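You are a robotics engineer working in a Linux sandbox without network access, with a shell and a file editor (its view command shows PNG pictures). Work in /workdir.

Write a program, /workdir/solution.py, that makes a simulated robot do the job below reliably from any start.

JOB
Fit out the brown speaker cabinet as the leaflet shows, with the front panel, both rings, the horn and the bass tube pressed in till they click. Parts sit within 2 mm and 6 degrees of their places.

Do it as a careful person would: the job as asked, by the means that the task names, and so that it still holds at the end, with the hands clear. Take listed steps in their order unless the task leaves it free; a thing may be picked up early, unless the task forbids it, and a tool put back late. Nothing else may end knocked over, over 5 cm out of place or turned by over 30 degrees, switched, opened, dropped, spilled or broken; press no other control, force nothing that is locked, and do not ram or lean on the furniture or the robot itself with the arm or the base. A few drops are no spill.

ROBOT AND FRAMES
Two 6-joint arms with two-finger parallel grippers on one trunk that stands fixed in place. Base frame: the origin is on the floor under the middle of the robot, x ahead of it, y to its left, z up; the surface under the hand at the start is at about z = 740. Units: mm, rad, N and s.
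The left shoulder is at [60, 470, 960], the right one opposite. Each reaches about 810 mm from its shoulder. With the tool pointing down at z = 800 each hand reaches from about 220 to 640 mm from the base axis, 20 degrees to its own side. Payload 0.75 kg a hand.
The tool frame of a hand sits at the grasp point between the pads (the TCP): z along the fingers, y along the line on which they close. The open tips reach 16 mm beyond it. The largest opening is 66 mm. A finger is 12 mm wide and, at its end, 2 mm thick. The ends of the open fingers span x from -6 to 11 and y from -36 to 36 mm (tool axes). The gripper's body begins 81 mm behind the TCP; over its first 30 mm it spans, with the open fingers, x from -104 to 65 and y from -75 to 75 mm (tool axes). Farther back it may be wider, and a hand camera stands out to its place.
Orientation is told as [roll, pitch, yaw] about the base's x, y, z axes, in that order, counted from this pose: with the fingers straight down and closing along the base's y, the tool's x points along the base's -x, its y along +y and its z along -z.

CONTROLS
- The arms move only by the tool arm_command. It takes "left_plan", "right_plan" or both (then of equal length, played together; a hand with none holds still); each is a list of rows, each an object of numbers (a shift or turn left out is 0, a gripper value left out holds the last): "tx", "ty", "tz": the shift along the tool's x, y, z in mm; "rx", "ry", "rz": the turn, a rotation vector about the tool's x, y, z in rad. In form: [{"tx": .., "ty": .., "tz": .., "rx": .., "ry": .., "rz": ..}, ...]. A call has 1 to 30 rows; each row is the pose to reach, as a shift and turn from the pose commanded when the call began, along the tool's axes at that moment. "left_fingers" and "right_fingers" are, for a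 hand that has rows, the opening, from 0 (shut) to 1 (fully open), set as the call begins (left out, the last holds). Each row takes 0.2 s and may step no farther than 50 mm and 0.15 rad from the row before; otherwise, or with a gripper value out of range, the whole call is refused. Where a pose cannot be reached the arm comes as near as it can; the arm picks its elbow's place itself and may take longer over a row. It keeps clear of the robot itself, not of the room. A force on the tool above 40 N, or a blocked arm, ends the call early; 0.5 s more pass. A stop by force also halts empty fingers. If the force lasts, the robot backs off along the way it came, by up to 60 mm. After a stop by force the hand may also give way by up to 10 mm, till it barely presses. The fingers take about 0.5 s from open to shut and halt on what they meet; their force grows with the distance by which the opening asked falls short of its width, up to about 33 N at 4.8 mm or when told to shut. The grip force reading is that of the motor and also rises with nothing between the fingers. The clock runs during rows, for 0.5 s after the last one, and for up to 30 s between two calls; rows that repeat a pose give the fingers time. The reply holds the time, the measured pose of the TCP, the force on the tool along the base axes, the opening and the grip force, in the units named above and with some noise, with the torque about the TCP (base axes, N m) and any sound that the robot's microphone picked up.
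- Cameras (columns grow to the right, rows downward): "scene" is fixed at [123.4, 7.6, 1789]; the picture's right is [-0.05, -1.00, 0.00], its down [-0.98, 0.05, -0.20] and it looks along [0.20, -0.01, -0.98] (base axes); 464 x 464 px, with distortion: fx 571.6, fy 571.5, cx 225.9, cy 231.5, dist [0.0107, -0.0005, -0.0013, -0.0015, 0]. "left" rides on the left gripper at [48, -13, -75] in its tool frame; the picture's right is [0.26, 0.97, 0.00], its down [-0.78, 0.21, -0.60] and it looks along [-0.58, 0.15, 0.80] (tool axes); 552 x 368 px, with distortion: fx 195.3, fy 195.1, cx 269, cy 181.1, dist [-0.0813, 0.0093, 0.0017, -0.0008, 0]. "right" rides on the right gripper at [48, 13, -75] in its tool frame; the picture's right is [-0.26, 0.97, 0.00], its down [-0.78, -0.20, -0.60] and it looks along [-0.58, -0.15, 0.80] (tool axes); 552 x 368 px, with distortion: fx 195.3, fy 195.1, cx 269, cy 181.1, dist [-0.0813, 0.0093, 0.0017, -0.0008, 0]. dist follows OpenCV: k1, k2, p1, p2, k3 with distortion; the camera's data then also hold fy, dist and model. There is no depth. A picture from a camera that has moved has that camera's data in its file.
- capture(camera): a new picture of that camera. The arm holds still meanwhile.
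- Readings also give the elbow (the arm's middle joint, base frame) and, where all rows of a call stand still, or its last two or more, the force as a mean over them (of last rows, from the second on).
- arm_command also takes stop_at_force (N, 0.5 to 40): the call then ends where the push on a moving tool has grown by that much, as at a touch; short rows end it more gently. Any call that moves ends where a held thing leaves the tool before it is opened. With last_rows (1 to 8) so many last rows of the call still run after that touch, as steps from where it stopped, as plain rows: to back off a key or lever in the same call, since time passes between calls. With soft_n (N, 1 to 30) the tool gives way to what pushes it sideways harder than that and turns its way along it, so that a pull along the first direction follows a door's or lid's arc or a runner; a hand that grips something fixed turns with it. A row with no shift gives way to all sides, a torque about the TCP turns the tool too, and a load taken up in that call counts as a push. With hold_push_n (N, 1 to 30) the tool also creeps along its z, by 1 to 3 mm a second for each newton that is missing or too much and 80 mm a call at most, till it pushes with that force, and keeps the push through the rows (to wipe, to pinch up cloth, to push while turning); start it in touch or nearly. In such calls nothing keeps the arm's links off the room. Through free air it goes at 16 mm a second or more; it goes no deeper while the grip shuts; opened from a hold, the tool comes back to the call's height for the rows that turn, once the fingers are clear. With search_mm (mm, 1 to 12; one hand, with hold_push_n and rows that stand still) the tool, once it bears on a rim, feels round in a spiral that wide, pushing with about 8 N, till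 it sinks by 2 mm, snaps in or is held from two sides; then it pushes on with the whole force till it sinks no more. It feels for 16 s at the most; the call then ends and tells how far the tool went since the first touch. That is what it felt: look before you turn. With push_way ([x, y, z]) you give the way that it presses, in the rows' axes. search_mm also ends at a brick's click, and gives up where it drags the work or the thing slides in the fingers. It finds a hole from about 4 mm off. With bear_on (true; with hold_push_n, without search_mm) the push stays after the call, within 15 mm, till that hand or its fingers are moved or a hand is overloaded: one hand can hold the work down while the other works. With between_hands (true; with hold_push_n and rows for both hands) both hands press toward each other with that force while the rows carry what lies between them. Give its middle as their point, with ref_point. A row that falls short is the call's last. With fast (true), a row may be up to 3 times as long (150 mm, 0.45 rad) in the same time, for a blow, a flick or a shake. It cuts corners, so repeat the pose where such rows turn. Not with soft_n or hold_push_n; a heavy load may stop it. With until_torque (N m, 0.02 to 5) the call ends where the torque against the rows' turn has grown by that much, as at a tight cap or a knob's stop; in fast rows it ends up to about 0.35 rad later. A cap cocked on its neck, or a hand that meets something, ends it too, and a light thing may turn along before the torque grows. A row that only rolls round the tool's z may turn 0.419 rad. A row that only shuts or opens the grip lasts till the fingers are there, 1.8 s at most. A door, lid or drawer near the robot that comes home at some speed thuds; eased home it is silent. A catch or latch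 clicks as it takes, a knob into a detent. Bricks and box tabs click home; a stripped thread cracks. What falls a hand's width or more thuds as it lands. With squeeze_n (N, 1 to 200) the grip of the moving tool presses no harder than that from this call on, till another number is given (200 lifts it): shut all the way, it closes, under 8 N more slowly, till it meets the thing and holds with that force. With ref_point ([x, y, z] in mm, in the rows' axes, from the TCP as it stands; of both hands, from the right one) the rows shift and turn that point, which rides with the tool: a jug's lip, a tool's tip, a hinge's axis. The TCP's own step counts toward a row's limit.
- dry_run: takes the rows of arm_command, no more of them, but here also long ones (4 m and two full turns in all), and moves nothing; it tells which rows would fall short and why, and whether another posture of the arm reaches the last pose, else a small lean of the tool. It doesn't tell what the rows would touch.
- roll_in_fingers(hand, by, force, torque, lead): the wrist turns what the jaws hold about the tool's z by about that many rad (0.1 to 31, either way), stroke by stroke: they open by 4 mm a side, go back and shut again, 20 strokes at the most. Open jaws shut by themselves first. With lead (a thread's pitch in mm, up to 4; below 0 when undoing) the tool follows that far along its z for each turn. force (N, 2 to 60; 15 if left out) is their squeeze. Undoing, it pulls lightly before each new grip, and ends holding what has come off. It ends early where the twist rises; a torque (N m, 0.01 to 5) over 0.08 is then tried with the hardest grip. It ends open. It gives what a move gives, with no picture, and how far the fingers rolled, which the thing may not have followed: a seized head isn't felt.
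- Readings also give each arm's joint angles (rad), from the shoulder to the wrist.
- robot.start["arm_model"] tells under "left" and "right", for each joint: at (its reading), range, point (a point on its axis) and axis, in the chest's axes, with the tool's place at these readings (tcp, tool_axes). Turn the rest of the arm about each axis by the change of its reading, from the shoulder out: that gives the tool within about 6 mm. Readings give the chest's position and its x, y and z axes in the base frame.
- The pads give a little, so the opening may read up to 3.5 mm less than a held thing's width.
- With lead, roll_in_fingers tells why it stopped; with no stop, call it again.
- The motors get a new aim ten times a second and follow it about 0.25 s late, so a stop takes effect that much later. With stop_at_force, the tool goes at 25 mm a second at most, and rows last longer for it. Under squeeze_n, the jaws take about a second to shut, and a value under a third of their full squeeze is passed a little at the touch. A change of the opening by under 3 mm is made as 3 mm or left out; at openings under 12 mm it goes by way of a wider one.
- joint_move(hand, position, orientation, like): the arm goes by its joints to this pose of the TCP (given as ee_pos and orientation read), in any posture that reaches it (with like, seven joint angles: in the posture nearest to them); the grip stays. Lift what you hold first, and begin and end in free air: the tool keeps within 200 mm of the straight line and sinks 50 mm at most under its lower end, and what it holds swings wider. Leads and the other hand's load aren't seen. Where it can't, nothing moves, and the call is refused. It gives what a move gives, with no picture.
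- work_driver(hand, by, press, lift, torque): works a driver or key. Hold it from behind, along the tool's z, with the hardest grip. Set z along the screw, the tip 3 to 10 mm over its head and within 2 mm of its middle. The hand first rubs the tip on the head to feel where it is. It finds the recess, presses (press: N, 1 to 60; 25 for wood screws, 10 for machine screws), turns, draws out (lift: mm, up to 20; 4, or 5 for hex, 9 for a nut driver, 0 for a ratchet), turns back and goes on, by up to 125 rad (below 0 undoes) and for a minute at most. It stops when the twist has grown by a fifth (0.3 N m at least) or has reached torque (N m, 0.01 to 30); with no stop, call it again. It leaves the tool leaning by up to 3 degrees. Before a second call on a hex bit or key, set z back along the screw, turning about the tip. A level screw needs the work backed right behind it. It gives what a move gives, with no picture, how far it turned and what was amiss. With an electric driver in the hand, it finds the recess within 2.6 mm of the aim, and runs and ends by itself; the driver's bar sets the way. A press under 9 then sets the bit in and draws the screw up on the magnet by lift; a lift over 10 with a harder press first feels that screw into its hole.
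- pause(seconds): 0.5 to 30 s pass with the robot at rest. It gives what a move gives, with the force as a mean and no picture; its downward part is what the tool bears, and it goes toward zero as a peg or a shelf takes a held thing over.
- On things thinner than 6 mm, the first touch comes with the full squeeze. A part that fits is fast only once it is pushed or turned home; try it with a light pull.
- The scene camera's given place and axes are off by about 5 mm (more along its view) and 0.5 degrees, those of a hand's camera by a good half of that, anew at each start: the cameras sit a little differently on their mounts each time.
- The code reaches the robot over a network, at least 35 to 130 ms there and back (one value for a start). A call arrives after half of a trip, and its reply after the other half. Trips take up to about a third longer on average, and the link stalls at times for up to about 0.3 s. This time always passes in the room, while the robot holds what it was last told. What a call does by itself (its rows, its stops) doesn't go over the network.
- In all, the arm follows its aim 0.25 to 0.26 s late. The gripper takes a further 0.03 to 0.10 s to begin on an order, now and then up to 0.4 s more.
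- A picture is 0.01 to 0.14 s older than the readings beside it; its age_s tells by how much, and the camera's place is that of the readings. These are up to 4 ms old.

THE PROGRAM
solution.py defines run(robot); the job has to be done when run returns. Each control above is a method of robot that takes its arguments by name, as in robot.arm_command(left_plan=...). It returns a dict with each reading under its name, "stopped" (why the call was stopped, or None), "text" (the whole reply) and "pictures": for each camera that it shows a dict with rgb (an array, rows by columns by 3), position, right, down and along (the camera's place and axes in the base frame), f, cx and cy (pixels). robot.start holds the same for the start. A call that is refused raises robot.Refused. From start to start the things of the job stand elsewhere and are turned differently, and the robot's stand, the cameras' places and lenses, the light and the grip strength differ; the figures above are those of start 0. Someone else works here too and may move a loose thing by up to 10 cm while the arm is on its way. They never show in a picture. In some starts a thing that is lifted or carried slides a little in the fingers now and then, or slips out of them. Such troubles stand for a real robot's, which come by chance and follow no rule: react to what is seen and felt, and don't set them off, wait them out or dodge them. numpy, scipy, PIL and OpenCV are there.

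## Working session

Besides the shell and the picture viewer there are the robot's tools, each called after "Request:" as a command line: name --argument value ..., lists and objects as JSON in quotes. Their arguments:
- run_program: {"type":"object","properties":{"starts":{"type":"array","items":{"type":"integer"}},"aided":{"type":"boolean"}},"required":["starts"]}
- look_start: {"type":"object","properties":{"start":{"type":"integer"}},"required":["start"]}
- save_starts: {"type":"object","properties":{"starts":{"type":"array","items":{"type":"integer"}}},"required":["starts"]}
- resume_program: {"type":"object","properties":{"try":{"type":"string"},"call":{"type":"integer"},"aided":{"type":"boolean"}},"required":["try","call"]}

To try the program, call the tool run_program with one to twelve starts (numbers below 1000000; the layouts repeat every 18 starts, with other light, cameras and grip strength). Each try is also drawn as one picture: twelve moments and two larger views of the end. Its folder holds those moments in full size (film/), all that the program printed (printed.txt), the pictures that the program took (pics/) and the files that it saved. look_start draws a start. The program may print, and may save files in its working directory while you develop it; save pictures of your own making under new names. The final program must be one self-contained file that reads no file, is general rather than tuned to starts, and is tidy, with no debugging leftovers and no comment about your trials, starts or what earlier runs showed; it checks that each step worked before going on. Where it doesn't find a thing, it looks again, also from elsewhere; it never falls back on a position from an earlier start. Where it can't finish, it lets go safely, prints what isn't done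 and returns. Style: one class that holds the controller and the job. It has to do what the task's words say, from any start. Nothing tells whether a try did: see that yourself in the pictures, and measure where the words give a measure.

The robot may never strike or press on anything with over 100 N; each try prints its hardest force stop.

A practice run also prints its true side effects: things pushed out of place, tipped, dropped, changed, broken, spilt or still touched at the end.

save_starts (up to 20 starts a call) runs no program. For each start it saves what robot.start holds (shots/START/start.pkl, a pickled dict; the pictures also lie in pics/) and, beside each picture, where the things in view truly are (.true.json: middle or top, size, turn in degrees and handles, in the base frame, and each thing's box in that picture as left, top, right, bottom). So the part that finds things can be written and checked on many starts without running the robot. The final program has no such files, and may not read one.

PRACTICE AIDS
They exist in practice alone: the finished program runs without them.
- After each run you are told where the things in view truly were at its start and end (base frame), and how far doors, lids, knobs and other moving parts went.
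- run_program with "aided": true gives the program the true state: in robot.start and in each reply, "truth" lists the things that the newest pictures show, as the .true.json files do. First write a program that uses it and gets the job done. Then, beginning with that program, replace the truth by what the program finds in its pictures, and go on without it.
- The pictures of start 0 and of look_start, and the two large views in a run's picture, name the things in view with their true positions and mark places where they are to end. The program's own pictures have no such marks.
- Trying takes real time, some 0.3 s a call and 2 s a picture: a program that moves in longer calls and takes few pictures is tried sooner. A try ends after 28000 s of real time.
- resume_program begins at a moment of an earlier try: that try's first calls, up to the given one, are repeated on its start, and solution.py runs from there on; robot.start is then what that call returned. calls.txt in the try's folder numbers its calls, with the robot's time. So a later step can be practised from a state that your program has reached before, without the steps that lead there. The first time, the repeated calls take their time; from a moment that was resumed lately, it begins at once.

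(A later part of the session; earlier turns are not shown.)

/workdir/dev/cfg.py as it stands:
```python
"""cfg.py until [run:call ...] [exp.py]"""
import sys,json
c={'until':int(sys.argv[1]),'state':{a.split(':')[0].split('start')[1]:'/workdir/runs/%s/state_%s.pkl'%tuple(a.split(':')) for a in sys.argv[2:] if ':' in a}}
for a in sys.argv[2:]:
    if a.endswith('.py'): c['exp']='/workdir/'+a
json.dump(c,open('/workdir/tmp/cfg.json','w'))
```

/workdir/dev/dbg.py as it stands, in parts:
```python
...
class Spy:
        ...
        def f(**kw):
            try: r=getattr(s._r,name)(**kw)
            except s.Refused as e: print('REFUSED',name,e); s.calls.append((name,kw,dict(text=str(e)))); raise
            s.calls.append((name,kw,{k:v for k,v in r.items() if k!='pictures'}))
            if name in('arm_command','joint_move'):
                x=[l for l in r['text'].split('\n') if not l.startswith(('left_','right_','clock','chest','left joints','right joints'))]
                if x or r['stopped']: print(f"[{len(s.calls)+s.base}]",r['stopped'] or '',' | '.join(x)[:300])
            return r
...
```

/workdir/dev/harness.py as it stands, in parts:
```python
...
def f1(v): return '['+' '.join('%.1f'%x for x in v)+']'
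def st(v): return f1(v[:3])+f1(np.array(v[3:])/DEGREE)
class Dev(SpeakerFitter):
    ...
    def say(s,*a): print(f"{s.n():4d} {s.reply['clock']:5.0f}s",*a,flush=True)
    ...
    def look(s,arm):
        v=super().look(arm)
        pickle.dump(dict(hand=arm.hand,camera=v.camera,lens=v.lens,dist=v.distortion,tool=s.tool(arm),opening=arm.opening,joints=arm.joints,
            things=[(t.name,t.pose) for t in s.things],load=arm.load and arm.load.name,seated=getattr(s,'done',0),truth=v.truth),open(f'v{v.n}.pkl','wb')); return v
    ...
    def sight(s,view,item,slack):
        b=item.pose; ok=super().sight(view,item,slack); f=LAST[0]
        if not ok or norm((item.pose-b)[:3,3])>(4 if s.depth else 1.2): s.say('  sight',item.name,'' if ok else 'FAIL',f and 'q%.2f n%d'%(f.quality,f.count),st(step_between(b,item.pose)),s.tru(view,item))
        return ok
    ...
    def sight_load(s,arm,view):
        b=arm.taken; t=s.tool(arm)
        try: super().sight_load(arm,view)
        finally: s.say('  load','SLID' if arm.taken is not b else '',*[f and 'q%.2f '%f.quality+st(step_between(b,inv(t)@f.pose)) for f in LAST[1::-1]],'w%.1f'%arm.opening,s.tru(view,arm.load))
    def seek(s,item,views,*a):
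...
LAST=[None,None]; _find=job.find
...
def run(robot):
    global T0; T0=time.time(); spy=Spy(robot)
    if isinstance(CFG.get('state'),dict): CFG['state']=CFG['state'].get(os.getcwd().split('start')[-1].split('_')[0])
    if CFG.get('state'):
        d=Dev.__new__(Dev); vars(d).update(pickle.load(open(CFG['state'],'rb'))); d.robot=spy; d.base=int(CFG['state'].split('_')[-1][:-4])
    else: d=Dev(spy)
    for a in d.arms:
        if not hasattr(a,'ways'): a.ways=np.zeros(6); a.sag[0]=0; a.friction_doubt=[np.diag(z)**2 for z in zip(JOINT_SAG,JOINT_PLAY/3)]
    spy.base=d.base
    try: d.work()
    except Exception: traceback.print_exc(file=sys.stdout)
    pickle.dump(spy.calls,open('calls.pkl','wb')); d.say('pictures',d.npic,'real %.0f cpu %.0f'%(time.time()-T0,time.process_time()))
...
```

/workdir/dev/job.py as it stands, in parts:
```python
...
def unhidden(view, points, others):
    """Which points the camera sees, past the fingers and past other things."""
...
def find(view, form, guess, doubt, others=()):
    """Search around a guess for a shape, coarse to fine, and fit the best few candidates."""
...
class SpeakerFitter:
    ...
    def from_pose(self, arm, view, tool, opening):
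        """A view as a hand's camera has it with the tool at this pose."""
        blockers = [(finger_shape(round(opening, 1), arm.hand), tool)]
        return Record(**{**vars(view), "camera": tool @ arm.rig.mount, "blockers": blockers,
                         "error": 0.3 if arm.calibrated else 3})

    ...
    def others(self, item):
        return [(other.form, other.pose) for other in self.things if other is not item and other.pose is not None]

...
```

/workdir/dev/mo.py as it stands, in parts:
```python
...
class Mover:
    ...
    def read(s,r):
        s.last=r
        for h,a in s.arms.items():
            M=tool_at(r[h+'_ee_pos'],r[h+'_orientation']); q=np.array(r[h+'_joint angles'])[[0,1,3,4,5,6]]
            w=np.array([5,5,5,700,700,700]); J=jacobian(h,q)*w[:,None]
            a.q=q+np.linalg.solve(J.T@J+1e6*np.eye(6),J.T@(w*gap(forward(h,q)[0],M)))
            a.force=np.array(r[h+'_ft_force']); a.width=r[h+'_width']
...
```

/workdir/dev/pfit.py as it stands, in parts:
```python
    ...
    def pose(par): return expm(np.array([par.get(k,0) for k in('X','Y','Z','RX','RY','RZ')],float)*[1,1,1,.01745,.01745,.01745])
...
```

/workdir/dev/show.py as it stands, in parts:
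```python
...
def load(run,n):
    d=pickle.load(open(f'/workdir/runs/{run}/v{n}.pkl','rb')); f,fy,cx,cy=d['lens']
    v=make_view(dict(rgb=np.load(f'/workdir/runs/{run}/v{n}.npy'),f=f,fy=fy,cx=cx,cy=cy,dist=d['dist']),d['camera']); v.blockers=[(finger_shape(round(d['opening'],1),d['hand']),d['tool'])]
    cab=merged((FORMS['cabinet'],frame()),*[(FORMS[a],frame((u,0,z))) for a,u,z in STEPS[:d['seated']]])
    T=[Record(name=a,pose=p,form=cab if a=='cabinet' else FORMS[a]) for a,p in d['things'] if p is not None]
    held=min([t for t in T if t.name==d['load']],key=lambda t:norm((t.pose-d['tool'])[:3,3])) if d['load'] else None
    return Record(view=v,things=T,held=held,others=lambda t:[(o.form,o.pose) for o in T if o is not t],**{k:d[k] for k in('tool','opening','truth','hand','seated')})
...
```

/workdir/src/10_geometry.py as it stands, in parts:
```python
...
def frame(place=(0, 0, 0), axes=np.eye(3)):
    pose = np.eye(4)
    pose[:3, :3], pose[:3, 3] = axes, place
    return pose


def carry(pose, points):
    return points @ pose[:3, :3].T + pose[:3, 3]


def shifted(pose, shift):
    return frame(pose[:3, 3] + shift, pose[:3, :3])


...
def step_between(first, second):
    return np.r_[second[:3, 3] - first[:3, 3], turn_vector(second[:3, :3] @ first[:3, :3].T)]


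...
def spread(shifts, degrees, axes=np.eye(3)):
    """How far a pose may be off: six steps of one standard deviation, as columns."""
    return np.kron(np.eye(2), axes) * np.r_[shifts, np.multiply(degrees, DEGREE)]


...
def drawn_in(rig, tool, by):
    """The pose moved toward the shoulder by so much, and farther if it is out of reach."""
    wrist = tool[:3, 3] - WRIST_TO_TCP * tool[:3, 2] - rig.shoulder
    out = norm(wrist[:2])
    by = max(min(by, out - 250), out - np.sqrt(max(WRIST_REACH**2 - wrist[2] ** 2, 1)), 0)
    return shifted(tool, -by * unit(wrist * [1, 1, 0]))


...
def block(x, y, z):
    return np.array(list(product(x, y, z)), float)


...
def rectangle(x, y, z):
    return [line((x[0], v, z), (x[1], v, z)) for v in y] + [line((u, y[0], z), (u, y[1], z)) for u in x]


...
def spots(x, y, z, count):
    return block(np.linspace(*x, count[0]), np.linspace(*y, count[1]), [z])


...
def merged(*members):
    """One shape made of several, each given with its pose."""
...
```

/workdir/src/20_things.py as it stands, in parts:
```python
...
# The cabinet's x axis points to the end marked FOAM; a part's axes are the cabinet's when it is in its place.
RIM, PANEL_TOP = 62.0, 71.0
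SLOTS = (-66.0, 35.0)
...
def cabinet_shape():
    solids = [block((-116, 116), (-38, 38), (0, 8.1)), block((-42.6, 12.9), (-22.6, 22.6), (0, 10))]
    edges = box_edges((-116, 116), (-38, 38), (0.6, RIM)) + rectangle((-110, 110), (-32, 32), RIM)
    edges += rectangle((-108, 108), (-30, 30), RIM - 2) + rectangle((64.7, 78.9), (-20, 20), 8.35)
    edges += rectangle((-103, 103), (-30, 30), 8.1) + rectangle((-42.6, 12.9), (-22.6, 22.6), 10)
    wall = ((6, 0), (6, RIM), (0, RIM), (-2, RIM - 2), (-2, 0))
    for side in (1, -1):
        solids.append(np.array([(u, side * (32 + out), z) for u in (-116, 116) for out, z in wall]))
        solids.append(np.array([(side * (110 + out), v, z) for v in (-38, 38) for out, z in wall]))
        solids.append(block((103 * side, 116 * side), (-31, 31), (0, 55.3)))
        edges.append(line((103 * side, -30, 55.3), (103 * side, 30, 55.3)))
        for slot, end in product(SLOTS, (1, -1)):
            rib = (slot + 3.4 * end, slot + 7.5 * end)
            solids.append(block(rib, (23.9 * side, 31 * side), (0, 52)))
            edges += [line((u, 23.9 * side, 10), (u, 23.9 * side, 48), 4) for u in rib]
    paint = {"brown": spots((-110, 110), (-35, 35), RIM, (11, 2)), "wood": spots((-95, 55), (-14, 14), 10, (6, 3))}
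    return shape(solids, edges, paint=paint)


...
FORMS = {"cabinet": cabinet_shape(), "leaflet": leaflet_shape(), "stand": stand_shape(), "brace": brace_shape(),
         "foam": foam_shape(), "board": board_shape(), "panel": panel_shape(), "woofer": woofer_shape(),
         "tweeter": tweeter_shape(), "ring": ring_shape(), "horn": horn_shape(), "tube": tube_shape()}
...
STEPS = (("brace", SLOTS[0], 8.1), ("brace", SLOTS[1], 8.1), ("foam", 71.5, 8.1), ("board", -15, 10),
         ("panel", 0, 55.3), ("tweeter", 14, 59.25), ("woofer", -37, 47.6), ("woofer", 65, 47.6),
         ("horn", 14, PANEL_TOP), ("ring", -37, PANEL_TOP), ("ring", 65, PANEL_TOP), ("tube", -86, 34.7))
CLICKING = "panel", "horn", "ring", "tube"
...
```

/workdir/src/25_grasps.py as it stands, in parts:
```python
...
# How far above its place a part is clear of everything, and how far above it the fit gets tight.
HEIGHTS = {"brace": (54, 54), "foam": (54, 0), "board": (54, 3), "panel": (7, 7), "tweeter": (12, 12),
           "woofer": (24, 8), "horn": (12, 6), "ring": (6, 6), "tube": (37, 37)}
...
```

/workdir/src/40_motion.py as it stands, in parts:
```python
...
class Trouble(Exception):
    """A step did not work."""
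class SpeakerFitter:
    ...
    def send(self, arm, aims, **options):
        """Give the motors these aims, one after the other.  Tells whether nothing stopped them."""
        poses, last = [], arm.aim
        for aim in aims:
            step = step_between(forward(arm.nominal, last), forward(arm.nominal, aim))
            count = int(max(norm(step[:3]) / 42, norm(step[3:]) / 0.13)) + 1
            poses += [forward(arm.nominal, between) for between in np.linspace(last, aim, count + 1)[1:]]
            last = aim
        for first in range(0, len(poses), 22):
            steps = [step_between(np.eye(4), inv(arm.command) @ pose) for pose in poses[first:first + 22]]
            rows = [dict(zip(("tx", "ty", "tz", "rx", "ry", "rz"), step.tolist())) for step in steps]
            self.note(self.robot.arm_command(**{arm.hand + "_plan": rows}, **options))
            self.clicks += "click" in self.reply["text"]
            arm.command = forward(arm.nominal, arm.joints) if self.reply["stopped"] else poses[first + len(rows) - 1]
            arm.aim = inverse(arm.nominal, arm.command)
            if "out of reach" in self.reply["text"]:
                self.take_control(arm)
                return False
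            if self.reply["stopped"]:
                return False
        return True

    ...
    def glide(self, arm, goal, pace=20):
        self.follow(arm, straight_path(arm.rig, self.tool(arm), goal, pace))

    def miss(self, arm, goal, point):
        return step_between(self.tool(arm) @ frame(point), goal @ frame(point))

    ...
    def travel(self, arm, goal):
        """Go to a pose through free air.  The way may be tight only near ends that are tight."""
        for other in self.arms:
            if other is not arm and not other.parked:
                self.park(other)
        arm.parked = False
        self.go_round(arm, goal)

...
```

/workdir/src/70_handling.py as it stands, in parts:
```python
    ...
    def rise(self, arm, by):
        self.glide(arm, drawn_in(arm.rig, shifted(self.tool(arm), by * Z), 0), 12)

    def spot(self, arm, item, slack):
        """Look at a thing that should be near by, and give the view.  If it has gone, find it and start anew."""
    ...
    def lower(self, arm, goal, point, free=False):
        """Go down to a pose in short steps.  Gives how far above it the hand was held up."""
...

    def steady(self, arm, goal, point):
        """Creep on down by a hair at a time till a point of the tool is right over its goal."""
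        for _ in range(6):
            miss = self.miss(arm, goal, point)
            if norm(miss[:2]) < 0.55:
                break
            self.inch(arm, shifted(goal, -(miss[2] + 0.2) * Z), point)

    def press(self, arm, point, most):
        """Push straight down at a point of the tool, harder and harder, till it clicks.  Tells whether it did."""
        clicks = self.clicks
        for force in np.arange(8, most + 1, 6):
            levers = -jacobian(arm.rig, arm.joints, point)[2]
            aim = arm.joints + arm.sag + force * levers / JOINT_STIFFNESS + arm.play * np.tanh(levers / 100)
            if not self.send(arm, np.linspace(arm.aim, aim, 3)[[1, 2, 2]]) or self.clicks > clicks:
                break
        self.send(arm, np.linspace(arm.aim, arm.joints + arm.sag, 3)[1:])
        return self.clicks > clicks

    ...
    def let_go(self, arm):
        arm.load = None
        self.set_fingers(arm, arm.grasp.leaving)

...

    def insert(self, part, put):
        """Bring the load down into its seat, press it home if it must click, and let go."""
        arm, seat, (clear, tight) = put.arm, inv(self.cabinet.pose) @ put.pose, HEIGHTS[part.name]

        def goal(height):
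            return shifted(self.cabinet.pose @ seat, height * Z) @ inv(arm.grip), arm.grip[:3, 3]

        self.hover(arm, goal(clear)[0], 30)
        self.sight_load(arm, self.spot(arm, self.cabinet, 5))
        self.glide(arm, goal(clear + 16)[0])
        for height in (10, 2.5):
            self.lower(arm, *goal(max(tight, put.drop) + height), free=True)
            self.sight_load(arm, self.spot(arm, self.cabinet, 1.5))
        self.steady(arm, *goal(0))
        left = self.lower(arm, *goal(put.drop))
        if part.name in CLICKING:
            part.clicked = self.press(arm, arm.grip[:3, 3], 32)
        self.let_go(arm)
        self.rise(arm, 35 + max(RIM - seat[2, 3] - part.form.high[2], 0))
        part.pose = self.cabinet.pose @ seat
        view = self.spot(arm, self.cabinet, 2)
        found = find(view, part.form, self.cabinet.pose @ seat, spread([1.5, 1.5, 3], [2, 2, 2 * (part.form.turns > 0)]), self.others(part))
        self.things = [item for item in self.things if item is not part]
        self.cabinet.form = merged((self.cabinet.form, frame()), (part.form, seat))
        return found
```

```bash
cd /workdir; python3 - <<'EOF'
p='src/20_things.py'; s=open(p).read()
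s=s.replace("RIM, PANEL_TOP = 62.0, 71.0","RIM, LEDGE, PANEL_TOP = 62.0, 56.0, 71.8")
s=s.replace("block((-42.6, 12.9), (-22.6, 22.6), (0, 10))]","block((-42, 11.6), (-21.9, 21.9), (0, 18))]")
s=s.replace("+ rectangle((-42.6, 12.9), (-22.6, 22.6), 10)\n","""+ rectangle((-42, 11.6), (-21.9, 21.9), 18)
""")
s=s.replace("(0, 55.3)))","(0, LEDGE)))").replace("-30, 55.3), (103 * side, 30, 55.3)","-30, 55.5), (103 * side, 30, 55.5)")
s=s.replace('spots((-95, 55), (-14, 14), 10, (6, 3))','spots((-95, 55), (-14, 14), 18, (6, 3))')
a=s.index("STEPS = "); b=s.index("CLICKING")
s=s[:a]+'''STEPS = (("brace", SLOTS[0], 8.1), ("brace", SLOTS[1], 8.1), ("foam", 71.6, 8.1), ("board", -15.3, 18),
         ("panel", 0, LEDGE), ("tweeter", 14, 60), ("woofer", -37, 48.5), ("woofer", 65, 48.5),
         ("horn", 14, PANEL_TOP), ("ring", -37, PANEL_TOP), ("ring", 65, PANEL_TOP), ("tube", -86, 35.5))
'''+s[b:]
open(p,'w').write(s)
p='src/25_grasps.py'; s=open(p).read()
s=s.replace('"board": (54, 3)','"board": (44, 5.5)').replace('"panel": (7, 7)','"panel": (6, 6)')
open(p,'w').write(s)
p='src/40_motion.py'; s=open(p).read()
s=s.replace('''self.clicks += "click" in self.reply["text"]''','''self.clicks += "snap" in self.reply["text"] or "click" in self.reply["text"]''')
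open(p,'w').write(s)
p='src/70_handling.py'; s=open(p).read()
a=s.index("    def steady("); b=s.index("    def press(")
s=s[:a]+s[b:]
a=s.index("    def insert(")
s=s[:a]+'''    def overlook(self, arm, tool):
        """Go to this pose, or beside it if the load would hide the cabinet there, and look at both."""
        rim = carry(self.cabinet.pose, spots((-116, 116), (-38, 38), RIM + 1.5, (15, 2)))

        def share(pose):
            view = self.from_pose(arm, arm.view, pose, arm.opening)
            return unhidden(view, rim, [(arm.load.form, pose @ arm.grip)]).mean()

        poses = [drawn_in(arm.rig, shifted(tool, aside * self.cabinet.pose[:3, 1]), 0) for aside in (0, 50, -50)]
        self.travel(arm, poses[0] if share(poses[0]) > 0.25 else max(poses, key=share))
        self.sight_load(arm, self.spot(arm, self.cabinet, 5))

    def over(self, arm, seat, height):
        """The tool's pose that has the load so high over its seat, and the load's place in the tool's frame."""
        return shifted(self.cabinet.pose @ seat, height * Z) @ inv(arm.grip), arm.grip[:3, 3]

    def line_up(self, arm, seat, height):
        """Bring the load down to a height over its seat, by what the camera sees of both, till it is right over it."""
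        for _ in range(4):
            self.lower(arm, *self.over(arm, seat, height + 9), free=True)
            view = self.look(arm)
            self.sight(view, self.cabinet, 1.2)
            self.sight_load(arm, view)
            self.lower(arm, *self.over(arm, seat, height), free=True)
            if norm(self.miss(arm, *self.over(arm, seat, height))[:2]) < 0.95:
                return
            self.glide(arm, self.over(arm, seat, height + 16)[0])

    def insert(self, part, put):
        """Bring the load down into its seat, press it home if it must click, and let go."""
        arm, seat, (clear, tight) = put.arm, inv(self.cabinet.pose) @ put.pose, HEIGHTS[part.name]
        self.overlook(arm, self.over(arm, seat, clear + 32)[0])
        self.glide(arm, self.over(arm, seat, clear + 18)[0])
        self.line_up(arm, seat, max(tight + 1.5, put.drop))
        left = self.lower(arm, *self.over(arm, seat, put.drop))
        if left > 5:
            self.rise(arm, clear + 10)
            raise Trouble(f"the {part.name} catches on its way in")
        if part.name in CLICKING:
            part.clicked = self.press(arm, arm.grip[:3, 3], 32)
        self.let_go(arm)
        self.rise(arm, 35 + max(RIM - seat[2, 3] - part.form.high[2], 0))
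        part.pose = self.cabinet.pose @ seat
        view = self.look(arm)
        self.sight(view, self.cabinet, 2)
        found = find(view, part.form, self.cabinet.pose @ seat, spread([1.5, 1.5, 3], [2, 2, 2 * (part.form.turns > 0)]), self.others(part))
        self.things = [item for item in self.things if item is not part]
        self.cabinet.form = merged((self.cabinet.form, frame()), (part.form, seat))
        return found
'''
open(p,'w').write(s)
p='dev/harness.py'; s=open(p).read()
a=s.index("    def steady("); b=s.index("    def press(")
s=s[:a]+'''    def line_up(s,arm,seat,h):
        n=s.n(); super().line_up(arm,seat,h); s.say('  lined up',s.n()-n,st(s.miss(arm,*s.over(arm,seat,h))),'F',f1(arm.force))
'''+s[b:]
s=s.replace("    for a in d.arms:\n        if not hasattr(a,'ways')","""    for t in d.things: t.form=FORMS[t.name]
    if getattr(d,'done',0): d.cabinet.form=merged((FORMS['cabinet'],frame()),*[(FORMS[a],frame((u,0,z))) for a,u,z in STEPS[:d.done]])
    for a in d.arms:
        if not hasattr(a,'ways')""")
s=s.replace("""*[f and 'q%.2f '%f.quality+st(step_between(b,inv(t)@f.pose)) for f in LAST[1::-1]]""","""LAST[1] and 'q%.2f'%LAST[1].quality,LAST[0] and 'q%.2f '%LAST[0].quality+st(step_between(b,inv(t)@LAST[0].pose))""")
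open(p,'w').write(s)
EOF
sh dev/build.sh; python3 dev/cfg.py 12 031_start36:463
```

```text
(no output)
```

Request:
resume_program --try "031_start36" --call 463 --aided true

```text
start 36: the program ran to its end; ended at 1026 s after 279 calls; force stops 0; side effects: none; picture: runs/032_start36/film.png
truly, at the start (base frame, mm): brown speaker cabinet middle [386.0, 9.0, 771.0], turned -84.0 degrees; green crossover board middle [288.0, 217.0, 751.0], turned -8.0 degrees; foam block middle [556.0, 309.0, 758.0], turned 2.0 degrees; cabinet brace middle [467.0, 205.0, 768.0], turned -94.0 degrees; cabinet brace middle [515.0, 202.0, 768.0], turned -94.0 degrees; woofer middle [290.0, -226.0, 756.0], turned -108.0 degrees; woofer middle [402.0, -222.0, 756.0], turned 99.0 degrees; tweeter middle [311.0, -343.0, 752.0], turned -127.0 degrees; grey front panel middle [386.0, -129.0, 748.0], turned -94.0 degrees; silver trim ring middle [305.0, 117.0, 745.0], turned -148.0 degrees; silver trim ring middle [397.0, 107.0, 745.0], turned -86.0 degrees; red tweeter horn middle [471.0, 109.0, 747.0], turned -95.0 degrees; black bass tube middle [380.0, 209.0, 754.0], turned 141.0 degrees; brace stand middle [491.0, 204.0, 748.0], turned -94.0 degrees; black heat sink middle [375.0, 395.0, 758.0], turned -82.0 degrees; red fuse middle [310.0, 445.0, 756.0], turned -90.0 degrees
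truly, at the end (base frame, mm): brown speaker cabinet middle [387.0, 13.0, 771.0], turned -82.0 degrees; woofer middle [451.0, 22.0, 804.0], turned -2.0 degrees; woofer middle [350.0, 7.0, 804.0], turned 112.0 degrees; tweeter middle [400.0, 15.0, 812.0], turned -3.0 degrees; grey front panel middle [387.0, 13.0, 804.0], turned -82.0 degrees; silver trim ring middle [350.0, 8.0, 817.0], turned -119.0 degrees; silver trim ring middle [451.0, 23.0, 817.0], turned -32.0 degrees; red tweeter horn middle [401.0, 15.0, 819.0], turned -53.0 degrees; black bass tube middle [301.0, 1.0, 799.0], turned -67.0 degrees; blue capacitor middle [305.0, 565.0, 756.0], turned -55.0 degrees; black keypad middle [418.0, -545.0, 783.0], turned -90.0 degrees; blue capacitor middle [305.0, 510.0, 756.0], turned -140.0 degrees; red front cover middle [445.0, -545.0, 780.0], turned -90.0 degrees; small phone screen middle [467.0, -545.0, 782.0], turned -90.0 degrees; phone holder middle [445.0, -545.0, 762.0], turned -90.0 degrees; grey parts rest middle [430.0, -650.0, 746.0], turned -90.0 degrees
9 1.0][-0.1 -0.4 -0.1] F [0.0 0.8 1.6]
 640   893s   shut w57.8 32.9
 642   895s   load  q0.63 q0.66 [-0.8 0.3 -0.2][-0.2 -0.1 0.0] w57.8 T[395.0 106.0 770.0] y-85.0 t0 z[765.0, 775.0]
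 645   901s   load  q0.65 q0.68 [-0.6 0.3 -0.3][-0.5 0.2 0.1] w57.8 T[448.0 24.0 851.0] y-32.0 t1 z[845.0, 857.0]
 649   904s   load  q0.59 q0.62 [-0.6 0.3 -0.4][-0.4 0.3 0.1] w57.8 T[451.0 22.0 832.0] y-32.0 t0 z[827.0, 837.0]
 653   908s   lined up 7 [-0.3 -0.3 0.9][0.3 -0.1 0.2] F [-0.2 -0.8 1.0]
 657   912s   lower left 2.1 calls 4 miss [-0.7 0.2 -2.1][0.4 0.1 0.0] F [-1.2 1.6 10.8]
[661]  heard: snap
 662   917s   press True [-0.6 0.8 -1.9][0.2 -0.0 -0.2] [0.6 0.6 12.5]z830.7 [-1.2 -0.1 16.9]z830.7 [0.8 -2.9 20.7]z830.5 [-0.9 0.6 23.7]z829.0 [1.0 -1.7 0.8]z828.8
 665   920s   seated q0.64 n91 [0.8 0.7 0.4][-1.6 -0.0 0.0]
 665   920s STATE 11 tube real 217 cpu 11
 665   920s plan tube 12.1 left w32 tilt 34 drop 5 seat (5s)
 680   949s   lower left -0.8 calls 4 miss [-1.3 0.3 0.8][0.1 0.3 -0.1] F [-0.6 0.7 0.6]
 681   950s   shut w30.7 33.2
 683   952s   load SLID q0.44 q0.57 [-3.1 0.0 0.1][0.5 -2.6 0.3] w30.7 T[381.0 207.0 780.0] y141.0 t83 z[762.0, 798.0]
 687   965s   load  q0.68 q0.75 [0.4 -0.0 -0.2][-0.5 0.2 -0.3] w30.7 T[301.0 4.0 863.0] y-68.0 t4 z[840.0, 887.0]
 693   970s   load SLID q0.66 q0.79 [0.2 -0.0 -1.5][-0.3 -1.0 -0.2] w30.7 T[302.0 2.0 845.0] y-67.0 t4 z[822.0, 868.0]
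 703   979s   load  q0.75 q0.77 [-1.2 -0.0 -1.4][-0.0 -2.4 -0.0] w30.7 T[300.0 3.0 845.0] y-67.0 t5 z[822.0, 868.0]
 707   982s   lined up 19 [0.1 -0.7 1.1][0.7 0.7 -1.0] F [3.6 -4.7 -2.3]
 710   985s   lower left 30.3 calls 3 miss [-2.4 1.4 -30.3][0.5 -0.1 0.1] F [-3.7 9.1 8.6]
Trying again: the tube catches on its way in.
 711   987s plan tube 8.0 left w32 tilt 34 drop 5 seat (1s)
 713   990s   load SLID q0.69 q0.84 [1.1 -0.0 -0.3][-0.4 1.7 -0.3] w30.7 T[299.0 0.0 868.0] y-68.0 t9 z[843.0, 892.0]
 718   994s   load SLID q0.62 q0.77 [1.2 0.1 2.6][1.0 3.1 0.7] w30.7 T[300.0 0.0 844.0] y-68.0 t8 z[820.0, 868.0]
 721   997s   lined up 7 [-0.2 0.4 -0.4][-0.5 -0.1 0.3] F [-3.9 3.9 0.0]
 730  1005s   lower left -0.5 calls 9 miss [-0.3 -0.5 0.5][0.2 -0.0 -0.1] F [1.9 2.0 1.9]
 736  1012s   press False [-1.4 0.1 -2.4][-0.6 0.6 0.1] [0.5 -0.8 6.5]z820.4 [2.6 -1.6 16.4]z820.0 [1.5 0.2 18.9]z820.0 [1.7 -0.9 27.0]z819.9 [-0.7 1.1 30.9]z819.9 [1.3 -0.4 1.8]z819.9
 739  1015s   seated q0.83 n47 [-0.2 -0.0 2.6][0.2 -0.7 -0.0]
 739  1015s STATE end real 316 cpu 19
 742  1026s pictures 125 real 322 cpu 19
```

```bash
cd /workdir; ls; ls dev src runs | head -120; wc -l src/*
```

```text
dev
pics
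runs
shots
solution.py
src
start0
tmp
dev:
__pycache__
build.sh
cfg.py
dbg.py
fit0.py
harness.py
job.py
lib0.py
meas.py
mo.py
pfit.py
plot.py
sfm.py
show.py
t_joint.py
t_plan.py
t_search.py
t_show.py
t_why.py
tour.py
vis0.py
vs.py

runs:
002_start1
003_start0
004_start1
005_start1
006_start10
007_start1
008_start1
009_start1
010_start1
011_start1
012_start3
013_start2
014_start3
015_start3
016_start3
017_start22
017_start23
017_start24
017_start25
017_start26
017_start27
020_start36
020_start38
020_start40
020_start44
021_start40
022_start36
023_start40
024_start40
025_start40
026_start40
027_start40
028_start40
029_start40
030_start36
031_start36
032_start36

src:
10_geometry.py
15_hand.py
20_things.py
25_grasps.py
30_vision.py
35_calibration.py
40_motion.py
50_sight.py
60_plan.py
70_handling.py
80_job.py
  322 src/10_geometry.py
   36 src/15_hand.py
  151 src/20_things.py
   58 src/25_grasps.py
  256 src/30_vision.py
   73 src/35_calibration.py
  185 src/40_motion.py
  184 src/50_sight.py
   94 src/60_plan.py
  136 src/70_handling.py
   43 src/80_job.py
 1538 total
```

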